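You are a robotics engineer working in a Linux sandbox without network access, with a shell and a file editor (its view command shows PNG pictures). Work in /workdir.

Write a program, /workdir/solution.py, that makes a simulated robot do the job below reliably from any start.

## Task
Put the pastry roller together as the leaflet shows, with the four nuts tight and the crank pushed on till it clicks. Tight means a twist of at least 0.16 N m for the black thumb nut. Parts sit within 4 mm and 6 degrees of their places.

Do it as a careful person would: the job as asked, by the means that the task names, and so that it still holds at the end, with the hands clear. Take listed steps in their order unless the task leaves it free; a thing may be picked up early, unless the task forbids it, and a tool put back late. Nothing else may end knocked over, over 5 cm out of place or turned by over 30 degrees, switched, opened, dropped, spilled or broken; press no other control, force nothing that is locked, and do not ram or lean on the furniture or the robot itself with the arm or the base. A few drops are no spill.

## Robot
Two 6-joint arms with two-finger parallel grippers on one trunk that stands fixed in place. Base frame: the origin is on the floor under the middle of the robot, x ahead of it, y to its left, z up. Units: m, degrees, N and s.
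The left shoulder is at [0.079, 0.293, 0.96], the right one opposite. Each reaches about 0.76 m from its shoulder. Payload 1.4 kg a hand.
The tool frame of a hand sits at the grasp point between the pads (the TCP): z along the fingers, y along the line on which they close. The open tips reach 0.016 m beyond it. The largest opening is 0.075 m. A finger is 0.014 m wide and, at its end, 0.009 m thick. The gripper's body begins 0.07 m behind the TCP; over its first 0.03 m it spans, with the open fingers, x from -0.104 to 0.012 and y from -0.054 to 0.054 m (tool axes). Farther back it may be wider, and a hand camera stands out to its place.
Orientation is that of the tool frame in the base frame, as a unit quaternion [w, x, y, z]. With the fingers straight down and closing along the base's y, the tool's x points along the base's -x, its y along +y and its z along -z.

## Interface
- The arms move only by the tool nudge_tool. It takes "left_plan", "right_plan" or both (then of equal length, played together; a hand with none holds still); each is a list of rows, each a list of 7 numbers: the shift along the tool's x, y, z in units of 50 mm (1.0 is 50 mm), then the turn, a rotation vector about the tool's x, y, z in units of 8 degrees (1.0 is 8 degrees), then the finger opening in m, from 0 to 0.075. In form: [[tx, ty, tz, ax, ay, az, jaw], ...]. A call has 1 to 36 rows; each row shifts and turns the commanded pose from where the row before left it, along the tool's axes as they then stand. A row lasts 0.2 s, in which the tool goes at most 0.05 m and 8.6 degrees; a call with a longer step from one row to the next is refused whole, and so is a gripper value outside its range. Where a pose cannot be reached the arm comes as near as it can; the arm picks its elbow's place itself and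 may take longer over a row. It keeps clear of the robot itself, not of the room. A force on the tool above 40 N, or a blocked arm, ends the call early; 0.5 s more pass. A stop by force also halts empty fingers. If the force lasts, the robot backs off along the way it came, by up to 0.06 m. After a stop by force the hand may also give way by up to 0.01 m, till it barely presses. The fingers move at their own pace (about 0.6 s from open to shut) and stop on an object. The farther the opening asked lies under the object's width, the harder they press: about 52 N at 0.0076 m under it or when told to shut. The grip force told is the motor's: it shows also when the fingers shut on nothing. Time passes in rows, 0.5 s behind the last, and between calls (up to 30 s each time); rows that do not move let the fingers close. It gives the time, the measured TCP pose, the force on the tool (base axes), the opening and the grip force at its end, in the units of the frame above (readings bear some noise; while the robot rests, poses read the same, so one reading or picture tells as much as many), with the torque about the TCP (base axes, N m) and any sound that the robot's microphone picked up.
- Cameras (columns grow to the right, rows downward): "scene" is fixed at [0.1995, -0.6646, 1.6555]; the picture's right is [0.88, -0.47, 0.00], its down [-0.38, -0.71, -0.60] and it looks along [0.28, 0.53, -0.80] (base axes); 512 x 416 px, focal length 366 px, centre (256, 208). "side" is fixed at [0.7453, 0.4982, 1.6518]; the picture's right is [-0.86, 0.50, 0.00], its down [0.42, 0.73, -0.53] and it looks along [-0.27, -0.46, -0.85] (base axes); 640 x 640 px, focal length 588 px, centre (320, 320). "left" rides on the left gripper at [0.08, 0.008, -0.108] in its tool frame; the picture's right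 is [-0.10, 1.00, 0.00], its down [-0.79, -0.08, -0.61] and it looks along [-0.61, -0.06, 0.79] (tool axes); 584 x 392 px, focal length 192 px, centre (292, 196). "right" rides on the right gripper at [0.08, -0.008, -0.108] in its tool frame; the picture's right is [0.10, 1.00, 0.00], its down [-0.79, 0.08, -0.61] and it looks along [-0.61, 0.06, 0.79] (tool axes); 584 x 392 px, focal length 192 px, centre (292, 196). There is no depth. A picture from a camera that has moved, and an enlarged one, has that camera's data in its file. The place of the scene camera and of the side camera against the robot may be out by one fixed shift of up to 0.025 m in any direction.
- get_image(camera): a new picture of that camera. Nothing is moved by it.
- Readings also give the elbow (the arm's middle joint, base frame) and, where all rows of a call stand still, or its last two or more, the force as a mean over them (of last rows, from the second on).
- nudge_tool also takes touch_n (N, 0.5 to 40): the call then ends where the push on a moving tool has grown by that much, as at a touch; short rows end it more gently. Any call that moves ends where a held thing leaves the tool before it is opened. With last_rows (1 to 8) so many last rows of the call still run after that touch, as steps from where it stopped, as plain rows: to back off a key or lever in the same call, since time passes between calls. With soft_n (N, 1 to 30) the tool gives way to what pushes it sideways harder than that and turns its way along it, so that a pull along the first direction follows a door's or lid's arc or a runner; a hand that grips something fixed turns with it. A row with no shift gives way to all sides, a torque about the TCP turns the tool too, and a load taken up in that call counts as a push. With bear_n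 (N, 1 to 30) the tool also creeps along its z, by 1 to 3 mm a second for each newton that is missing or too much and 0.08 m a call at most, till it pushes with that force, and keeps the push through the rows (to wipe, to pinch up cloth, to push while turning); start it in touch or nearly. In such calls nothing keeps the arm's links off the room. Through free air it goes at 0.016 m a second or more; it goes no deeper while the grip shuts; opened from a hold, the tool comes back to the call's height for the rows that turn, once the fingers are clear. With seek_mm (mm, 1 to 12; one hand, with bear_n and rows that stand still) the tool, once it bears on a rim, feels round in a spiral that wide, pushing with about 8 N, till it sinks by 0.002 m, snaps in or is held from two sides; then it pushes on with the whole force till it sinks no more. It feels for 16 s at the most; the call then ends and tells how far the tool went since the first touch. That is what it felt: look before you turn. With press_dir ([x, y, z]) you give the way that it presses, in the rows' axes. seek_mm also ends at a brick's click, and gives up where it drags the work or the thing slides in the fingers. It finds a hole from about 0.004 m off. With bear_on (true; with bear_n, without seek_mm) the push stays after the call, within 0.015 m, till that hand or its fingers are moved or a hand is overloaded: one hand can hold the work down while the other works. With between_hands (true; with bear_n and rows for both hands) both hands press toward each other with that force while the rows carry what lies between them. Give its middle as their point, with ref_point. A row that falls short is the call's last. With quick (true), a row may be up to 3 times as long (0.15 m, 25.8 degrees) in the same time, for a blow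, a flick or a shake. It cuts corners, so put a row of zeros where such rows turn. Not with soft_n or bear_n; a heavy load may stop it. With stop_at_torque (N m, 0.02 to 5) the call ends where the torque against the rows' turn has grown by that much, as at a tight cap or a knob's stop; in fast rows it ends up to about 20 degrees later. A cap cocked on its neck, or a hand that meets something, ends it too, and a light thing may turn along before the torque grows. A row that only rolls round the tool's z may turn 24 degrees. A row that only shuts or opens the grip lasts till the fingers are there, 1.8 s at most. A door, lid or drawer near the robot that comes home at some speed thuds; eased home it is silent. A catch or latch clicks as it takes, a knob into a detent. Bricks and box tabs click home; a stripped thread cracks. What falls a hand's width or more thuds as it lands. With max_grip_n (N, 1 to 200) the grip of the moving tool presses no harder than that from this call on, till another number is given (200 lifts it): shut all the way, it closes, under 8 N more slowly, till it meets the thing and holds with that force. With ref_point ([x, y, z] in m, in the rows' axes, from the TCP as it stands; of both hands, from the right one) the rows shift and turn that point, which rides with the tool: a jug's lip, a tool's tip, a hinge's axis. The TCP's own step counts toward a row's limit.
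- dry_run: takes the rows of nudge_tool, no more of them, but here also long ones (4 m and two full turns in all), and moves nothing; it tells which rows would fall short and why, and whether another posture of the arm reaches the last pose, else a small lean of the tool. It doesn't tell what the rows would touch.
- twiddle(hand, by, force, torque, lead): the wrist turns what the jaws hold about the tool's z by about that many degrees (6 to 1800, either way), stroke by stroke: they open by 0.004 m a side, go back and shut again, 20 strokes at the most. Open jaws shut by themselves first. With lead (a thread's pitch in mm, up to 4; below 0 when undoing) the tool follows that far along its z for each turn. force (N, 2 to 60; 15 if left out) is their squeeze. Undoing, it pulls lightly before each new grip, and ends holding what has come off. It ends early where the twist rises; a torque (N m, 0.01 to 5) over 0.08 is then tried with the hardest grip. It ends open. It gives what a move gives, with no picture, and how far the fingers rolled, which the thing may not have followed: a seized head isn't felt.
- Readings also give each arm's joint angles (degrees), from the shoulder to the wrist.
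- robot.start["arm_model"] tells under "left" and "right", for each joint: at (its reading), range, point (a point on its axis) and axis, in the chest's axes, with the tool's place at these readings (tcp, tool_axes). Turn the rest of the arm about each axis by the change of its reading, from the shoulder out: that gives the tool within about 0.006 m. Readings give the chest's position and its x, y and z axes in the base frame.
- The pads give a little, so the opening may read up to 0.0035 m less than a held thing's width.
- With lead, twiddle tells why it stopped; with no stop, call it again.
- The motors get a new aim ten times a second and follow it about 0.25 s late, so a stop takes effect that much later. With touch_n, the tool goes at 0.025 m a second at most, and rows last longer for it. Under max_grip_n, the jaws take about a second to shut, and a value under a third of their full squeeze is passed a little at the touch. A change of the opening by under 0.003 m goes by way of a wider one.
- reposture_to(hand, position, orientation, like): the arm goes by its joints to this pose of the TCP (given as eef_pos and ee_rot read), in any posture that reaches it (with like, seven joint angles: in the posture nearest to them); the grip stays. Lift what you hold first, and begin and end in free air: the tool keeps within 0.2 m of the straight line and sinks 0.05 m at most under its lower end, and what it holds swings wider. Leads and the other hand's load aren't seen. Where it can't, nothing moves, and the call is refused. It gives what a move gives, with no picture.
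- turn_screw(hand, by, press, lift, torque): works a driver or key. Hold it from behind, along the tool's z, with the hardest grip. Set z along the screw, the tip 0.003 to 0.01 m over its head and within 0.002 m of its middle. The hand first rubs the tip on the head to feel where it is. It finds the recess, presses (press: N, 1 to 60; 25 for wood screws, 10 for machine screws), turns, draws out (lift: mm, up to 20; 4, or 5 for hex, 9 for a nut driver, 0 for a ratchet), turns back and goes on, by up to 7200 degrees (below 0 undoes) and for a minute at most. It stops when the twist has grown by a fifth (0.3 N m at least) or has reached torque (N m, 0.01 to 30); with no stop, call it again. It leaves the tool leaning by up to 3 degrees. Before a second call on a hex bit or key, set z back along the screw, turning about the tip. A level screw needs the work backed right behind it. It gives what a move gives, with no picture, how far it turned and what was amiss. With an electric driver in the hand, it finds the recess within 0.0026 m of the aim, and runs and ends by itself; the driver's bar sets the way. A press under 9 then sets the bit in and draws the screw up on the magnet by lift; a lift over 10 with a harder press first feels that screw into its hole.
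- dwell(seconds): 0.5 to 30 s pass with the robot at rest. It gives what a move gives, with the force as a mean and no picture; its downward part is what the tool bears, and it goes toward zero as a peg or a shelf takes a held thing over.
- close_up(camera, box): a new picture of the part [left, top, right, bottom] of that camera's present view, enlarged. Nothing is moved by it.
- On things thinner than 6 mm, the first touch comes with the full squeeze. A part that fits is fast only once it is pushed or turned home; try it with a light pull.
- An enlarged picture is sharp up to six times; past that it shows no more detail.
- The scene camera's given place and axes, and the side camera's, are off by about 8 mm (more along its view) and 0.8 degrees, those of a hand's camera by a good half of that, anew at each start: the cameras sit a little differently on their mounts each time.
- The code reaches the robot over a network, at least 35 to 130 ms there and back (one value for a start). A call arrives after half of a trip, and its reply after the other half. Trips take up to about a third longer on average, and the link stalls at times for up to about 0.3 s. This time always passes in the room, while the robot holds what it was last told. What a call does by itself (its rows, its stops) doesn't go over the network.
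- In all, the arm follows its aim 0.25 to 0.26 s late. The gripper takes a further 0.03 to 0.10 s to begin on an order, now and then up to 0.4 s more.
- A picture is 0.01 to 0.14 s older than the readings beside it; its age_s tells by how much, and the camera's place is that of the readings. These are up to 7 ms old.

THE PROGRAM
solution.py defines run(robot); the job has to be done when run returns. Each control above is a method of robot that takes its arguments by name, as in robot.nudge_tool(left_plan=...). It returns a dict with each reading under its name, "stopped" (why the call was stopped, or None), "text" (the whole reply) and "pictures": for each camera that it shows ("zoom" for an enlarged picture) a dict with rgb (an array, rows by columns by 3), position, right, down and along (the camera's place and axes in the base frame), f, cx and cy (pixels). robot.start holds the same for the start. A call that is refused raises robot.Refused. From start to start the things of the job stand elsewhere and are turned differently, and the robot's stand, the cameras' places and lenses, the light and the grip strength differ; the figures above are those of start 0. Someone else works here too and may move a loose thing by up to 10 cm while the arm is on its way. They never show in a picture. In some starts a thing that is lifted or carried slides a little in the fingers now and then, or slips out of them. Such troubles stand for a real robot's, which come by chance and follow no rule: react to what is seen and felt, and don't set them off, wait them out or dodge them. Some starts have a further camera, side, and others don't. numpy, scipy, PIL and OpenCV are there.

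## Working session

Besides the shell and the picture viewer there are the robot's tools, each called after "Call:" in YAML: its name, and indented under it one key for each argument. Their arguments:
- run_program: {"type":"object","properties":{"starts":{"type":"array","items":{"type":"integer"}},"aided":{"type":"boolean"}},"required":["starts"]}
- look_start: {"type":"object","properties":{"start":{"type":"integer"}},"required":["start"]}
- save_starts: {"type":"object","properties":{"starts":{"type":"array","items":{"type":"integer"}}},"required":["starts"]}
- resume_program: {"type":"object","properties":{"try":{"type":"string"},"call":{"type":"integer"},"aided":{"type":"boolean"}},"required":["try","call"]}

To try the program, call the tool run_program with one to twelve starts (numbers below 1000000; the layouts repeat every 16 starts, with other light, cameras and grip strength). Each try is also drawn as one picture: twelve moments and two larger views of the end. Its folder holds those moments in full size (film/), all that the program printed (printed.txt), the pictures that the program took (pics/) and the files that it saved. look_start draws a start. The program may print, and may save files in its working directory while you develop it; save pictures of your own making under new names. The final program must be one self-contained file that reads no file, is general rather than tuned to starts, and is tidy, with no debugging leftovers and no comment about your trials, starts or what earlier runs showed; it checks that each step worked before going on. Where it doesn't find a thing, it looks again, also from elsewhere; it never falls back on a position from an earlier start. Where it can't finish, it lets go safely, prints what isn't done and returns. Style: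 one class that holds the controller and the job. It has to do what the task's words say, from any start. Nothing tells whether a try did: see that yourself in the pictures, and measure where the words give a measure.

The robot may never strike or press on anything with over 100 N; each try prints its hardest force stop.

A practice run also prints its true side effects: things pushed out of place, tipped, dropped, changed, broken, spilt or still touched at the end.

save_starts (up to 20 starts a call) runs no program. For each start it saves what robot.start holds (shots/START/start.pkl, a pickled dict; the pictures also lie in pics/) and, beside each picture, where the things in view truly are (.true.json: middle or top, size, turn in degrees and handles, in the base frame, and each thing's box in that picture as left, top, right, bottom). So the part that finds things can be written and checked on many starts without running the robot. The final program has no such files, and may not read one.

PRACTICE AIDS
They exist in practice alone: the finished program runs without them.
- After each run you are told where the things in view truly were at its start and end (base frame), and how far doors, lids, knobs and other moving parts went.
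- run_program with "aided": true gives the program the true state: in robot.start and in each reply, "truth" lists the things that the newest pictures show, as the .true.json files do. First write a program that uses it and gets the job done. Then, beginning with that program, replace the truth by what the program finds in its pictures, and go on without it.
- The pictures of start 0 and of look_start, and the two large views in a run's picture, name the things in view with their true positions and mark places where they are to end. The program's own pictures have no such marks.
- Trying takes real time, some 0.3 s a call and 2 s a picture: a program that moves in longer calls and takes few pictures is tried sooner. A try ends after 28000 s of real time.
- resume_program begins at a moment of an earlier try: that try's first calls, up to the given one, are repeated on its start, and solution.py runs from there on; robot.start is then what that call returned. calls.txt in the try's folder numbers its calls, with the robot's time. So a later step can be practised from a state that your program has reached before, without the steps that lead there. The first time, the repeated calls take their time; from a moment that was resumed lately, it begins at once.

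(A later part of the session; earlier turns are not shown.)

```bash
cd /workdir && ls && wc -l src/*.py && cat mk.sh && cat src/a_geo.py src/b_shape.py
```

```text
__pycache__
dev
mk.sh
mont.py
pics
runs
shots
solution.py
src
src_bak1
start0
v
  203 src/a_geo.py
  334 src/b_shape.py
  248 src/c_vis.py
  537 src/d_ctl.py
  136 src/e_plan.py
  217 src/f_act.py
   86 src/g_nut.py
   61 src/i_job.py
 1822 total
#!/bin/bash
cd /workdir; cat src/*.py > dev/core.py; cat dev/core.py dev/wrap.py "$@" > solution.py; python3 -m py_compile solution.py
"""Puts the pastry roller together.

Every part is a small edge model that is fitted to the hand cameras' pictures.  The machine's
base doubles as the target on which the arms calibrate themselves.  Poses are 4 x 4 matrices in
metres, angles are in degrees, and the drawings of the parts are in millimetres.
"""
from types import SimpleNamespace as Record

import cv2
import numpy as np
from scipy.spatial import ConvexHull
from scipy.spatial.transform import Rotation

MM = 1e-3
X, Y, Z = range(3)
EX, EY, EZ = AXES = np.eye(3)
SIDE = {"left": 1, "right": -1}
norm = np.linalg.norm


# ------------------------------------------------------------------------------------ geometry

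def unit(v):
    return v / (norm(v, axis=-1, keepdims=True) + 1e-12)


def shift(x=0.0, y=0.0, z=0.0):
    offset = np.stack(np.broadcast_arrays(x, y, z), -1)
    pose = np.tile(np.eye(4), offset.shape[:-1] + (1, 1))
    pose[..., :3, 3] = offset
    return pose


def turn(axis, degrees):
    angle = np.radians(degrees)
    pose = np.tile(np.eye(4), np.shape(angle) + (1, 1))
    i, j = (axis + 1) % 3, (axis + 2) % 3
    pose[..., i, i] = pose[..., j, j] = np.cos(angle)
    pose[..., j, i], pose[..., i, j] = np.sin(angle), -np.sin(angle)
    return pose


def inv(pose):
    return np.linalg.inv(pose)


def origin(pose):
    return pose[..., :3, 3]


def act(pose, points):
    return points @ np.swapaxes(pose[..., :3, :3], -1, -2) + pose[..., None, :3, 3]


def twist(x):
    """The pose that belongs to a shift and a rotation vector in degrees."""
    x = np.asarray(x, float)
    pose = shift(x[..., 0], x[..., 1], x[..., 2])
    spin = Rotation.from_rotvec(x[..., 3:].reshape(-1, 3), degrees=True)
    pose[..., :3, :3] = spin.as_matrix().reshape(x.shape[:-1] + (3, 3))
    return pose


def untwist(pose):
    spin = Rotation.from_matrix(pose[..., :3, :3].reshape(-1, 3, 3)).as_rotvec(degrees=True)
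    return np.concatenate([origin(pose), spin.reshape(pose.shape[:-2] + (3,))], -1)


def apart(a, b):
    """The distance and the angle between two poses."""
    x = untwist(inv(a) @ b)
    return norm(x[..., :3], axis=-1), norm(x[..., 3:], axis=-1)


def miss(a, b, way=np.zeros(3)):
    """One measure (m) for the gap between two poses; it counts little along the given way."""
    gap, way = origin(a - b), unit(way)
    return np.hypot(norm(gap - 0.7 * way * (gap @ way)), 0.03 * np.radians(apart(a, b)[1]))


def between(a, b, fractions):
    return a @ twist(np.outer(fractions, untwist(inv(a) @ b)))


def heading(pose):
    return np.degrees(np.arctan2(pose[..., 1, 0], pose[..., 0, 0]))


def around(pose, radius):
    """The square area (x0, x1, y0, y1) around a pose."""
    return (origin(pose)[:2, None] + [-radius, radius]).ravel()


def grid(*axes):
    return [a.ravel() for a in np.meshgrid(*axes, indexing="ij")]


def spread(shifts, turns, pose=np.eye(4), pivot=np.zeros(3)):
    """The covariance of a pose in its own axes, from deviations (mm, degrees) in outer axes."""
    back = np.kron(np.eye(2), pose[:3, :3].T)
    back[:3, 3:] = np.radians(np.cross(pivot, pose[:3, :3]).T)
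    return back @ np.diag(np.r_[np.ones(3) * shifts * MM, np.ones(3) * turns] ** 2) @ back.T


def ramp(value, none, full):
    return np.clip((value - none) / (full - none), 0, 1)


# ---------------------------------------------------------------------------------- kinematics

SHOULDER = {hand: np.array([0.06, 0.3 * side, 0.96]) for hand, side in SIDE.items()}
HIP, UPPER_ARM, FOREARM, WRIST, ELBOW_BEND = 0.02, 0.264, 0.2522, 0.074, 13.76
FLANGE_TO_TCP = shift(0.044, 0, 0.1663)
JOINT_LOW = np.array([-115, -80, 24, -87, -87, -118])
JOINT_HIGH = np.array([115, 116, 170, 87, 87, 118])
JOINT_FRICTION = np.array([0.17, 0.5, 0.38, 0.22, 0.22, 0.2])


def link_pitches(q):
    return np.cumsum(q[..., 1:4], -1) - [0, ELBOW_BEND, 0]


def forward(hand, q):
    """The tool's pose, the elbow and the wrist for the joint angles q."""
    swing = shift(*SHOULDER[hand]) @ turn(Z, q[..., 0]) @ shift(HIP)
    links = swing[..., None, :, :] @ turn(Y, link_pitches(q))
    lengths = np.array([[UPPER_ARM], [FOREARM], [WRIST]])
    joints = origin(swing)[..., None, :] + np.cumsum(links[..., :3, 2] * lengths, -2)
    flange = links[..., 2, :, :] @ turn(X, q[..., 4]) @ turn(Z, q[..., 5])
    flange[..., :3, 3] = joints[..., 2, :]
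    return flange @ FLANGE_TO_TCP, joints[..., 0, :], joints[..., 1, :]


def to_polar(q):
    """Joint angles as swing, the wrist's radius and height, pitch and the last two joints."""
    pitch = link_pitches(q)
    radius = np.sin(np.radians(pitch[..., :2])) @ [UPPER_ARM, FOREARM]
    height = np.cos(np.radians(pitch[..., :2])) @ [UPPER_ARM, FOREARM]
    return np.stack([q[..., 0], radius, height, pitch[..., 2], q[..., 4], q[..., 5]], -1)


def from_polar(p):
    swing, radius, height, pitch, lean, roll = np.moveaxis(p, -1, 0)
    fold = (radius ** 2 + height ** 2 - UPPER_ARM ** 2 - FOREARM ** 2) / (2 * UPPER_ARM * FOREARM)
    fold = np.arccos(np.clip(fold, -1, 1))
    shoulder = np.degrees(np.arctan2(radius, height)
                          - np.arctan2(FOREARM * np.sin(fold), UPPER_ARM + FOREARM * np.cos(fold)))
    elbow = np.degrees(fold) + ELBOW_BEND
    return np.stack([swing, shoulder, elbow, pitch - shoulder - elbow, lean, roll], -1)


def backward(hand, pose):
    """The joint angles for a pose of the tool; beyond the joints' limits if it is out of reach."""
    flange = pose @ inv(FLANGE_TO_TCP)
    x, y, z = np.moveaxis(origin(flange) - SHOULDER[hand], -1, 0)
    swing = np.degrees(np.arctan2(y, x))
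    m = turn(Z, -swing) @ flange
    pitch = np.arctan2(m[..., 0, 2], m[..., 2, 2]) % (2 * np.pi)
    lean = np.arcsin(np.clip(-m[..., 1, 2], -1, 1))
    roll = np.arctan2(m[..., 1, 0], m[..., 1, 1])
    return from_polar(np.stack([swing, np.hypot(x, y) - HIP - WRIST * np.sin(pitch),
                                z - WRIST * np.cos(pitch), *np.degrees([pitch, lean, roll])], -1))


def slack(q):
    """How far the tightest joint is from its limit."""
    return np.minimum(q - JOINT_LOW, JOINT_HIGH - q).min(-1)


def leeway(q):
    """The slack of the joints; an arm that is almost stretched out has little."""
    return np.minimum(slack(q), (q[..., 2] - 28) / 2)


def hanging(yaw, pitch=0.0, roll=0.0):
    """A tool that points down, then leans away from its camera's side by the pitch."""
    return turn(Z, yaw) @ turn(Y, 180 - np.asarray(pitch)) @ turn(X, roll)


# An arm's errors: joint offsets, sag of three links, place of its foot, place of its tool.
ARM_ERRORS = np.r_[0.7, 1.0, 1.5, 2.5, 1.7, 2.2, 0.4, 0.4, 0.4,
                   7 * MM, 4 * MM, 4 * MM, 0.6, 0.8, 0.5, 3 * MM, 3 * MM, 3 * MM, 0.4, 0.4, 0.4]


def joint_errors(q, errors):
    sag = errors[..., 6:9] * np.sin(np.radians(link_pitches(q)))
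    return errors[..., :6] + sag @ np.eye(6)[1:4]


def foot_error(hand, errors):
    return shift(*SHOULDER[hand]) @ twist(errors[..., 9:15]) @ shift(*-SHOULDER[hand])


def true_pose(hand, q, errors):
    tool = forward(hand, q + joint_errors(q, errors))[0]
    return foot_error(hand, errors) @ tool @ twist(errors[..., 15:])


def true_joints(hand, pose, errors):
    q = backward(hand, inv(foot_error(hand, errors)) @ pose @ inv(twist(errors[15:])))
    return q - joint_errors(q - errors[:6], errors)


# -------------------------------------------------------------------------------------- shapes
# A shape has edges (point, tangent, the normals of two faces, radius of a rod's outline),
# convex solids, and spots of paint (point, normal, colour).

GREEN, GOLD, WHITE, RED, BLACK, STEEL, RIDGED, TIN = range(8)


def piece(edges=(), solids=(), paint=()):
    return Record(edges=list(edges), solids=list(solids), paint=list(paint))


def join(*pieces):
    return piece(*(sum((getattr(p, key) for p in pieces), []) for key in vars(piece())))


def lines(points, face=EZ, other=None, radius=0.0, step=2.5):
    points, edges = np.array(points, float), []
        count = max(1, round(norm(b - a) / step))
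        edges += [np.r_[a + (b - a) * (k + 0.5) / count, unit(b - a), face,
                        face if other is None else other, radius] for k in range(count)]
    return piece(edges)


def rectangle(x0, x1, y0, y1, z, step=2.5):
    return lines([(x0, y0, z), (x1, y0, z), (x1, y1, z), (x0, y1, z), (x0, y0, z)], step=step)


def spokes(axis, count):
    angle = np.arange(count)[:, None] * 2 * np.pi / count
    return np.roll(np.abs(axis), 1) * np.cos(angle) + np.roll(np.abs(axis), 2) * np.sin(angle)


def ring(centre, face, radius, rim=False):
    return piece([np.r_[centre + radius * d, np.cross(face, d), face, d if rim else face, 0]
                  for d in spokes(face, max(12, round(2.2 * radius)))])


def spots(points, normal, colour):
    return piece(paint=[np.r_[p, normal, colour] for p in points])


def box(low, high, colour=None, step=2.5):
    """A box; its edges are left out if the step is None."""
    ends = np.array([low, high], float)
    pieces = [piece(solids=[np.stack(grid(*ends.T), 1)])]
    for axis in range(3):
        u, v = (axis + 1) % 3, (axis + 2) % 3
        for i, j in zip(*grid((0, 1), (0, 1))) if step else ():
            edge = ends.copy()
            edge[:, u], edge[:, v] = ends[i, u], ends[j, v]
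            pieces.append(lines(edge, AXES[u] * (2 * i - 1), AXES[v] * (2 * j - 1), step=step))
        for i in (0, 1) if colour is not None else ():
            where = [[i] if k == axis else (0.15, 0.38, 0.62, 0.85) if extent > 50 else (0.2, 0.8)
                     for k, extent in enumerate(ends[1] - ends[0])]
            pieces.append(spots(ends[0] + np.stack(grid(*where), 1) * (ends[1] - ends[0]),
                                AXES[axis] * (2 * i - 1), colour))
    return join(*pieces)


def rod(a, b, radius, colour=None, ends=(True, True), step=2.5):
    a, b = np.array(a, float), np.array(b, float)
    axis = unit(b - a)
    around = spokes(axis, 10)
    pieces = [piece(solids=[np.r_[a + radius * around, b + radius * around]])]
    pieces += [lines([a, b], np.zeros(3), radius=r, step=step) for r in (radius, -radius) if step]
    for end, face, drawn in zip((a, b), (-axis, axis), ends):
        if drawn:
            pieces.append(ring(end, face, radius, rim=True))
        if drawn and colour is not None:
            pieces.append(spots(end + 0.7 * radius * around, face, colour))
    if colour is not None:
        pieces += [spots([a + (b - a) * k + radius * d for k in (0.3, 0.7)], d, colour)
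                   for d in around]
    return join(*pieces)


def shape(*pieces, rounded=False, **facts):
    whole = join(*pieces)
    edges, paint = np.reshape(whole.edges, (-1, 13)), np.reshape(whole.paint, (-1, 7))
    edges[:, [0, 1, 2, 12]] *= MM
    paint[:, :3] *= MM
    solids = [np.array(corners, float) * MM for corners in whole.solids]
    planes = [np.resize(np.unique(ConvexHull(corners).equations.round(6), axis=0), (12, 4))
              for corners in solids]
    return Record(edges=edges, paint=paint, solids=solids, planes=np.reshape(planes, (-1, 12, 4)),
                  corners=np.concatenate(solids or [edges[:, :3]]),
                  skin=skin(solids, 7 * MM) if solids else None, rounded=rounded, **facts)


def combined(bodies):
    """The edges and solids of several bodies, each in its pose, as one body."""
    edges = [np.c_[act(pose, body.edges[:, :3]),
                   (body.edges[:, 3:12].reshape(-1, 3) @ pose[:3, :3].T).reshape(-1, 9),
                   body.edges[:, 12]] for body, pose in bodies]
    return Record(edges=np.concatenate(edges), rounded=False,
                  planes=np.concatenate([body.planes @ inv(pose) for body, pose in bodies]))


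def skin(solids, step):
    """Points all over the surface of some solids."""
    points = []
    for corners in solids:
        for a, b, c in corners[ConvexHull(corners).simplices]:
            count = int(np.ceil(max(norm(a - b), norm(b - c), norm(c - a)) / step))
            u, v = grid(*[np.linspace(0, 1, count + 1)] * 2)
            points.append((a + np.outer(u, b - a) + np.outer(v, c - a))[u + v < 1.001])
    points = np.concatenate(points)
    first = np.unique(np.round(points / step), axis=0, return_index=True)[1]
    return np.concatenate([points[first], *solids])


STUDS = [(x, y) for x in (70, -70) for y in (28, -28)]
PLATE_TOP, STUD_TOP = 15, 145
FRAMES = {"pan": (45.2, 110.8), "feed table": (-109.2, -46.3)}


def base_shape():
    pieces = [box((-94.6, -114.8, 2), (94.6, 114.8, PLATE_TOP), step=5),
              spots(zip(*grid((-85, -30, 30, 65), (-102, -20, 20, 102), [PLATE_TOP])), EZ, GREEN)]
    for x, y in STUDS:
        pieces += [rod((x, y, PLATE_TOP), (x, y, STUD_TOP - 1), 3.95, ends=(False, False), step=7),
                   ring(np.array([x, y, STUD_TOP]), EZ, 3)]
    for y0, y1 in FRAMES.values():
        pieces += [rectangle(-58.6, 58.6, y0, y1, 19.8, step=7),
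                   rectangle(-56.1, 56.1, y0 + 2.5, y1 - 2.5, 19.8, step=7)]
    arrow = [(-3.5, -105.3), (3.5, -105.3), (3.5, -78.1), (9.4, -78.1), (0, -54.2), (-9.4, -78.1),
             (-3.5, -78.1), (-3.5, -105.3)]
    pieces += [lines([(78.2 + x, y, 16) for x, y in arrow]),
               spots([(78.2, y, 16) for y in range(-98, -62, 5)], EZ, GOLD)]
    return shape(*pieces, anchor=(0, 0, PLATE_TOP, GREEN), period=360, grain=8)


def block_shape(height, colour, grooves):
    pieces = [box((-11, -40, 0), (11, 40, height), colour)]
    for z, face in ((0, -EZ), (height, EZ)):
        pieces += [ring(np.array([0, y, z]), face, 5) for y in (28, -28)]
        if z in grooves:
            pieces[0].edges = [e for e in pieces[0].edges if abs(e[1]) > 6.6 or e[2] != z]
            pieces += [lines([(-11, y, z), (11, y, z)], face) for y in (6.6, -6.6)]
            pieces += [lines([(11 * side, 6.6 * np.cos(a), z - 6.6 * np.sin(a) * face[2])
                              for a in np.linspace(0, np.pi, 7)], EX * side, face)
                       for side in (1, -1)]
    return shape(*pieces, anchor=(0, 14, height / 2, colour), period=180, grain=4)


def roller_shape(end):
    return shape(rod((-56, 0, 0), (56, 0, 0), 19.4, STEEL),
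                 rod((56, 0, 0), (end, 0, 0), 6, ends=(False, True), step=1.2),
                 rod((-84, 0, 0), (-56, 0, 0), 6, ends=(False, False)),
                 rod((-95, 0, 0), (-84, 0, 0), 20.8, WHITE),
                 anchor=(-89.5, 0, 0, RIDGED), period=360, grain=5)


def nut_shape():
    return shape(rod((0, 0, 6), (0, 0, 18), 13.2, BLACK, step=2),
                 rod((0, 0, 0), (0, 0, 6), 8.5, ends=(True, False)),
                 ring(18 * EZ, EZ, 4.3), ring(0 * EZ, -EZ, 4.3),
                 anchor=(0, 0, 11, BLACK), period=0, grain=3)


def crank_shape():
    return shape(rod((0, 0, 0), (20, 0, 0), 12.8, STEEL), ring(0 * EX, -EX, 6.3),
                 box((14, 11, -8), (20, 58, 8)),
                 rod((30, 50, 0), (58, 50, 0), 11, BLACK, ends=(False, False), step=1.5),
                 rod((20, 50, 0), (65, 50, 0), 8, ends=(False, True), step=None),
                 anchor=(44, 50, 0, BLACK), period=360, grain=4)


def pan_shape():
    walls = [((-54, -27, 0), (54, -24, 25.5)), ((-54, 24, 0), (54, 27, 25.5)),
             ((-54, -27, 0), (-51, 27, 25.5)), ((51, -27, 0), (54, 27, 25.5))]
    outside = box((-53.8, -26.8, 0.5), (53.8, 26.8, 25), GOLD)
    rim = np.array([(-51, -24, 25), (51, -24, 25), (51, 24, 25), (-51, 24, 25), (-51, -24, 25)])
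    return shape(piece(outside.edges, paint=outside.paint),
                 *[lines([a, b], EZ, np.cross(EZ, unit(b - a))) for a, b in zip(rim, rim[1:])],
                 *[box(low, high, step=None) for low, high in walls],
                 rounded=True, anchor=(0, 0, 13, GOLD), period=180, grain=5)


def feed_table_shape():
    return shape(box((-54, -27, 0), (-51, 27, 94), step=4), box((51, -27, 0), (54, 27, 94), step=4),
                 box((-51, -27, 76), (51, 27, 79), STEEL, step=4),
                 anchor=(0, 0, 79, STEEL), period=180, grain=6)


TRAY, TRAY_RIM, TRAY_FLOOR = np.array([168.5, 134.5, 0]), 13.5, 4


def tray_shape():
    quarter, angle = grid(np.arange(4), (0.01, 30, 60, 89.99))
    outs = turn(Z, 90 * quarter + angle)[:, :3, 0]
    middles, pieces = np.sign(outs) * (TRAY - 18), []
    for k in range(len(outs)):
        middle, out = middles[[k - 1, k]], outs[[k - 1, k]]
        rim, inner, foot = middle + 18 * out + TRAY_RIM * EZ, middle + 15 * out, middle + 14 * out
        face = unit(out.sum(0))
        pieces += [lines(rim, EZ, face, step=8), lines(inner + TRAY_RIM * EZ, EZ, -face, step=8),
                   lines(foot, face, -EZ, step=8), spots(middle + TRAY_FLOOR * EZ, EZ, TIN),
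                   piece(solids=[np.r_[rim, foot, inner + TRAY_RIM * EZ, foot - 3 * out]])]
    return shape(*pieces, rounded=True)


SHAPES = {"base": base_shape(), "tray": tray_shape(),
          "cradle": shape(*[box((x - 7, -15, -21), (x + 7, 15, 4), step=None) for x in (68, -68)]),
          "riser": block_shape(40, GREEN, ()),
          "lower bearing": block_shape(20, GOLD, (20,)),
          "middle bearing": block_shape(40, WHITE, (0, 40)),
          "cap": block_shape(20, RED, (0,)),
          "long roller": roller_shape(100), "short roller": roller_shape(82),
          "nut": nut_shape(), "pan": pan_shape(), "feed table": feed_table_shape(),
          "crank": crank_shape()}
BLOCKS = ("riser", "lower bearing", "middle bearing", "cap")


def rests(kind):
    """The ways in which a part can lie on the table, each with the turns that set it upright."""
    if "roller" in kind:
        return [(shift(z=25 * MM), 0)]
    if kind == "crank":
        return [(shift(z=13 * MM) @ turn(X, angle), 0) for angle in (-5, 185)]
    ways = [(np.eye(4), 0), (turn(X, 90), 1), (turn(X, 180), 2), (turn(Y, 90), 2)]
    if kind in ("riser", "middle bearing"):
        del ways[2]
    if kind == "nut":
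        del ways[3]
    return [(shift(z=-act(way, SHAPES[kind].corners)[:, 2].min()) @ way, turns) for way, turns in ways]


# The outline of a finger as the hand's camera sees it; y counts from the pad.
FINGER_OUTLINE = [(7, 21.6, -44.4), (7, 17.7, -35), (7, 13.3, -24.5), (7, 8.3, -12.5),
                  (7, 7.2, -8.9), (7, 5.6, 0.2), (7, 4.2, 8.3), (7, 2.6, 16.8), (7, 0.1, 16),
                  (-3.9, 0.3, 17.6), (-7.5, 0.2, 13.1), (-11.5, 0.2, 8.6), (-17.1, 0.2, 2.7),
                  (-23.8, 0.6, -5.2), (-30.7, 1.2, -12.2), (-38.7, 1.7, -21.4), (-43.9, 2.1, -26.9)]
# Its sections: z, the x of its back, its thickness.
FINGER_SECTIONS = [(16, -7, 9), (-14, -37, 9.5), (-60, -104, 27)]
FINGER = shape(*[piece(solids=[[(x, y, z) for z, back, thick in FINGER_SECTIONS[k:k + 2]
                                for x in (7, back) for y in (0, thick)]]) for k in (0, 1)])
PALM = shape(box((-104, -54, -100), (12, 54, -60), step=None),
             rod((-44, 0, -260), (-44, 0, -100), 42, ends=(False, False), step=None),
             box((64, -26, -140), (104, 26, -94), step=None),
             box((0, -15, -150), (64, 15, -112), step=None))
PALM_SKIN = np.r_[skin(PALM.solids, 18 * MM),
                  np.stack(grid(np.linspace(-104, 12, 18), np.linspace(-54, 54, 17), [-59]), 1) * MM]


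def finger_poses(gap):
    return [np.diag([1, side, 1, 1]) @ shift(y=gap / 2) for side in (1, -1)]


def hand_skin(gap):
    shut = np.r_[PALM_SKIN, FINGER.skin, FINGER.skin * [1, -1, 1]]
    sides = np.repeat([0, 0.5, -0.5], [len(PALM_SKIN), len(FINGER.skin), len(FINGER.skin)])
    return shut + np.multiply.outer(gap, np.outer(sides, EY))


def fingers_shape(gap):
    return shape(*[lines((np.array(FINGER_OUTLINE) + [0, gap / MM / 2, 0]) * [1, side, 1],
                         np.array([0.6, 0, -0.8]), step=1.5) for side in (1, -1)])


# ------------------------------------------------------------------------------ holds and seats

PAD = 9 * MM                                 # from the TCP to the middle of the finger tips


def block_grips(height):
    return [(X, 22, grid([0], (0, 14, -14, 28, -28), height - np.array([12, 8, 4.5, 1, -1.5]))),
            (Z, height, grid([0], (15, -15, 31, -31), [height / 2]))]


# How a part can be held: its axis along which the fingers close, its width there, and where.
GRIPS = {"riser": block_grips(40), "middle bearing": block_grips(40),
         "lower bearing": block_grips(20), "cap": block_grips(20),
         "long roller": [(Y, 38.8, grid((-3, 12, -18), [0], [0]))],
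         "short roller": [(Y, 38.8, grid((-3, 12, -18), [0], [0]))],
         "nut": [(Y, 27.6, grid([0], [0], (8, 11.5, 14)))],
         "pan": [(Y, 54, grid((0, 20, -20, 38, -38), [0], (12, 17, 22))),
                 (Y, 3, grid((0, 20, -20, 36, -36), (25.5, -25.5), (16, 22)))],
         "feed table": [(Y, 54, grid((0, 20, -20), [0], [77])),
                        (X, 3, grid((52.5, -52.5), (0, 14, -14), (91, 94)))],
         "crank": [(Y, 22, grid([44], [50], (2, -1))), (X, 20, grid([10], [0], (2, 5))),
                   (Y, 25.6, grid([3.5], [0], [2]))]}


def holds(kind, lying):
    """The tool's poses in a part's frame that hold it from above if it lies in one of the given
    poses, with their widths and costs."""
    poses, widths, costs = [], [], []
    for axis, width, points in GRIPS[kind]:
        points = np.stack(points, 1) * MM
        index, flip, pitch = grid(np.arange(len(points)), (0, 180), np.arange(0, 360, 7.5))
        frame = (turn(Z, 90), np.eye(4), turn(X, 90))[axis]
        poses.append(shift(*points[index].T) @ frame @ turn(Z, flip) @ turn(Y, pitch) @ shift(z=-PAD))
        widths.append(np.full(len(index), width * MM))
        shallow = ramp(points[index, 2] - SHAPES[kind].corners[:, 2].max(), -4.5 * MM, 1.5 * MM)
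        costs.append(norm((points[index] - SHAPES[kind].skin.mean(0))[:, :2], axis=1) / 0.015
                     + 6 * shallow)
    poses, widths, costs = map(np.concatenate, (poses, widths, costs))
    tools = lying[:, None] @ poses
    usable = ((tools[..., 2, 2] < -0.55) & (np.abs(tools[..., 2, 1]) < 0.3)).any(0)
    if "roller" in kind:
        usable &= poses[:, 2, 2] < 0
    return Record(poses=poses[usable], widths=widths[usable], costs=costs[usable])


def spins(kind):
    """The turns of a round part in its own frame that leave it as it is."""
    if "roller" in kind:
        return turn(X, np.arange(0, 360, 7.5))
    return turn(Z, np.arange(0, 360, 15) if kind == "nut" else [0])


def seat(kind, x, y, z):
    """A part's place on the base (mm): all its poses there, its way in, and how far it may sink."""
    poses, drop, way_in = spins(kind), 0, (STUD_TOP + (18 if "roller" in kind else 8) - z) * EZ
    if kind in BLOCKS:
        poses, drop = turn(Z, [0, 180]), min(32, 134 - z)
    elif kind in ("pan", "feed table"):
        poses, way_in, drop = turn(Z, [0, 180]), 20 * EZ, 18
    elif kind == "crank":
        poses, way_in = turn(X, np.arange(-180, 1, 7.5)), 28 * EX
    pose = shift(x * MM, y * MM, z * MM)
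    return Record(kind=kind, pose=pose, poses=pose @ poses, way_in=way_in * MM, drop=drop * MM,
                  rise=(8 if kind == "nut" else drop) * MM)


LEAFLET = [*[seat(kind, x, 0, z) for kind, z in (("riser", 15), ("lower bearing", 55)) for x in (70, -70)],
           seat("long roller", 0, 0, 75), *[seat("middle bearing", x, 0, 75) for x in (70, -70)],
           seat("short roller", 0, 0, 115), *[seat("cap", x, 0, 115) for x in (70, -70)],
           *[seat("nut", x, y, 135) for x, y in STUDS],
           seat("pan", 0, 78, 15), seat("feed table", 0, -77.7, 15), seat("crank", 84, 0, 75)]
```

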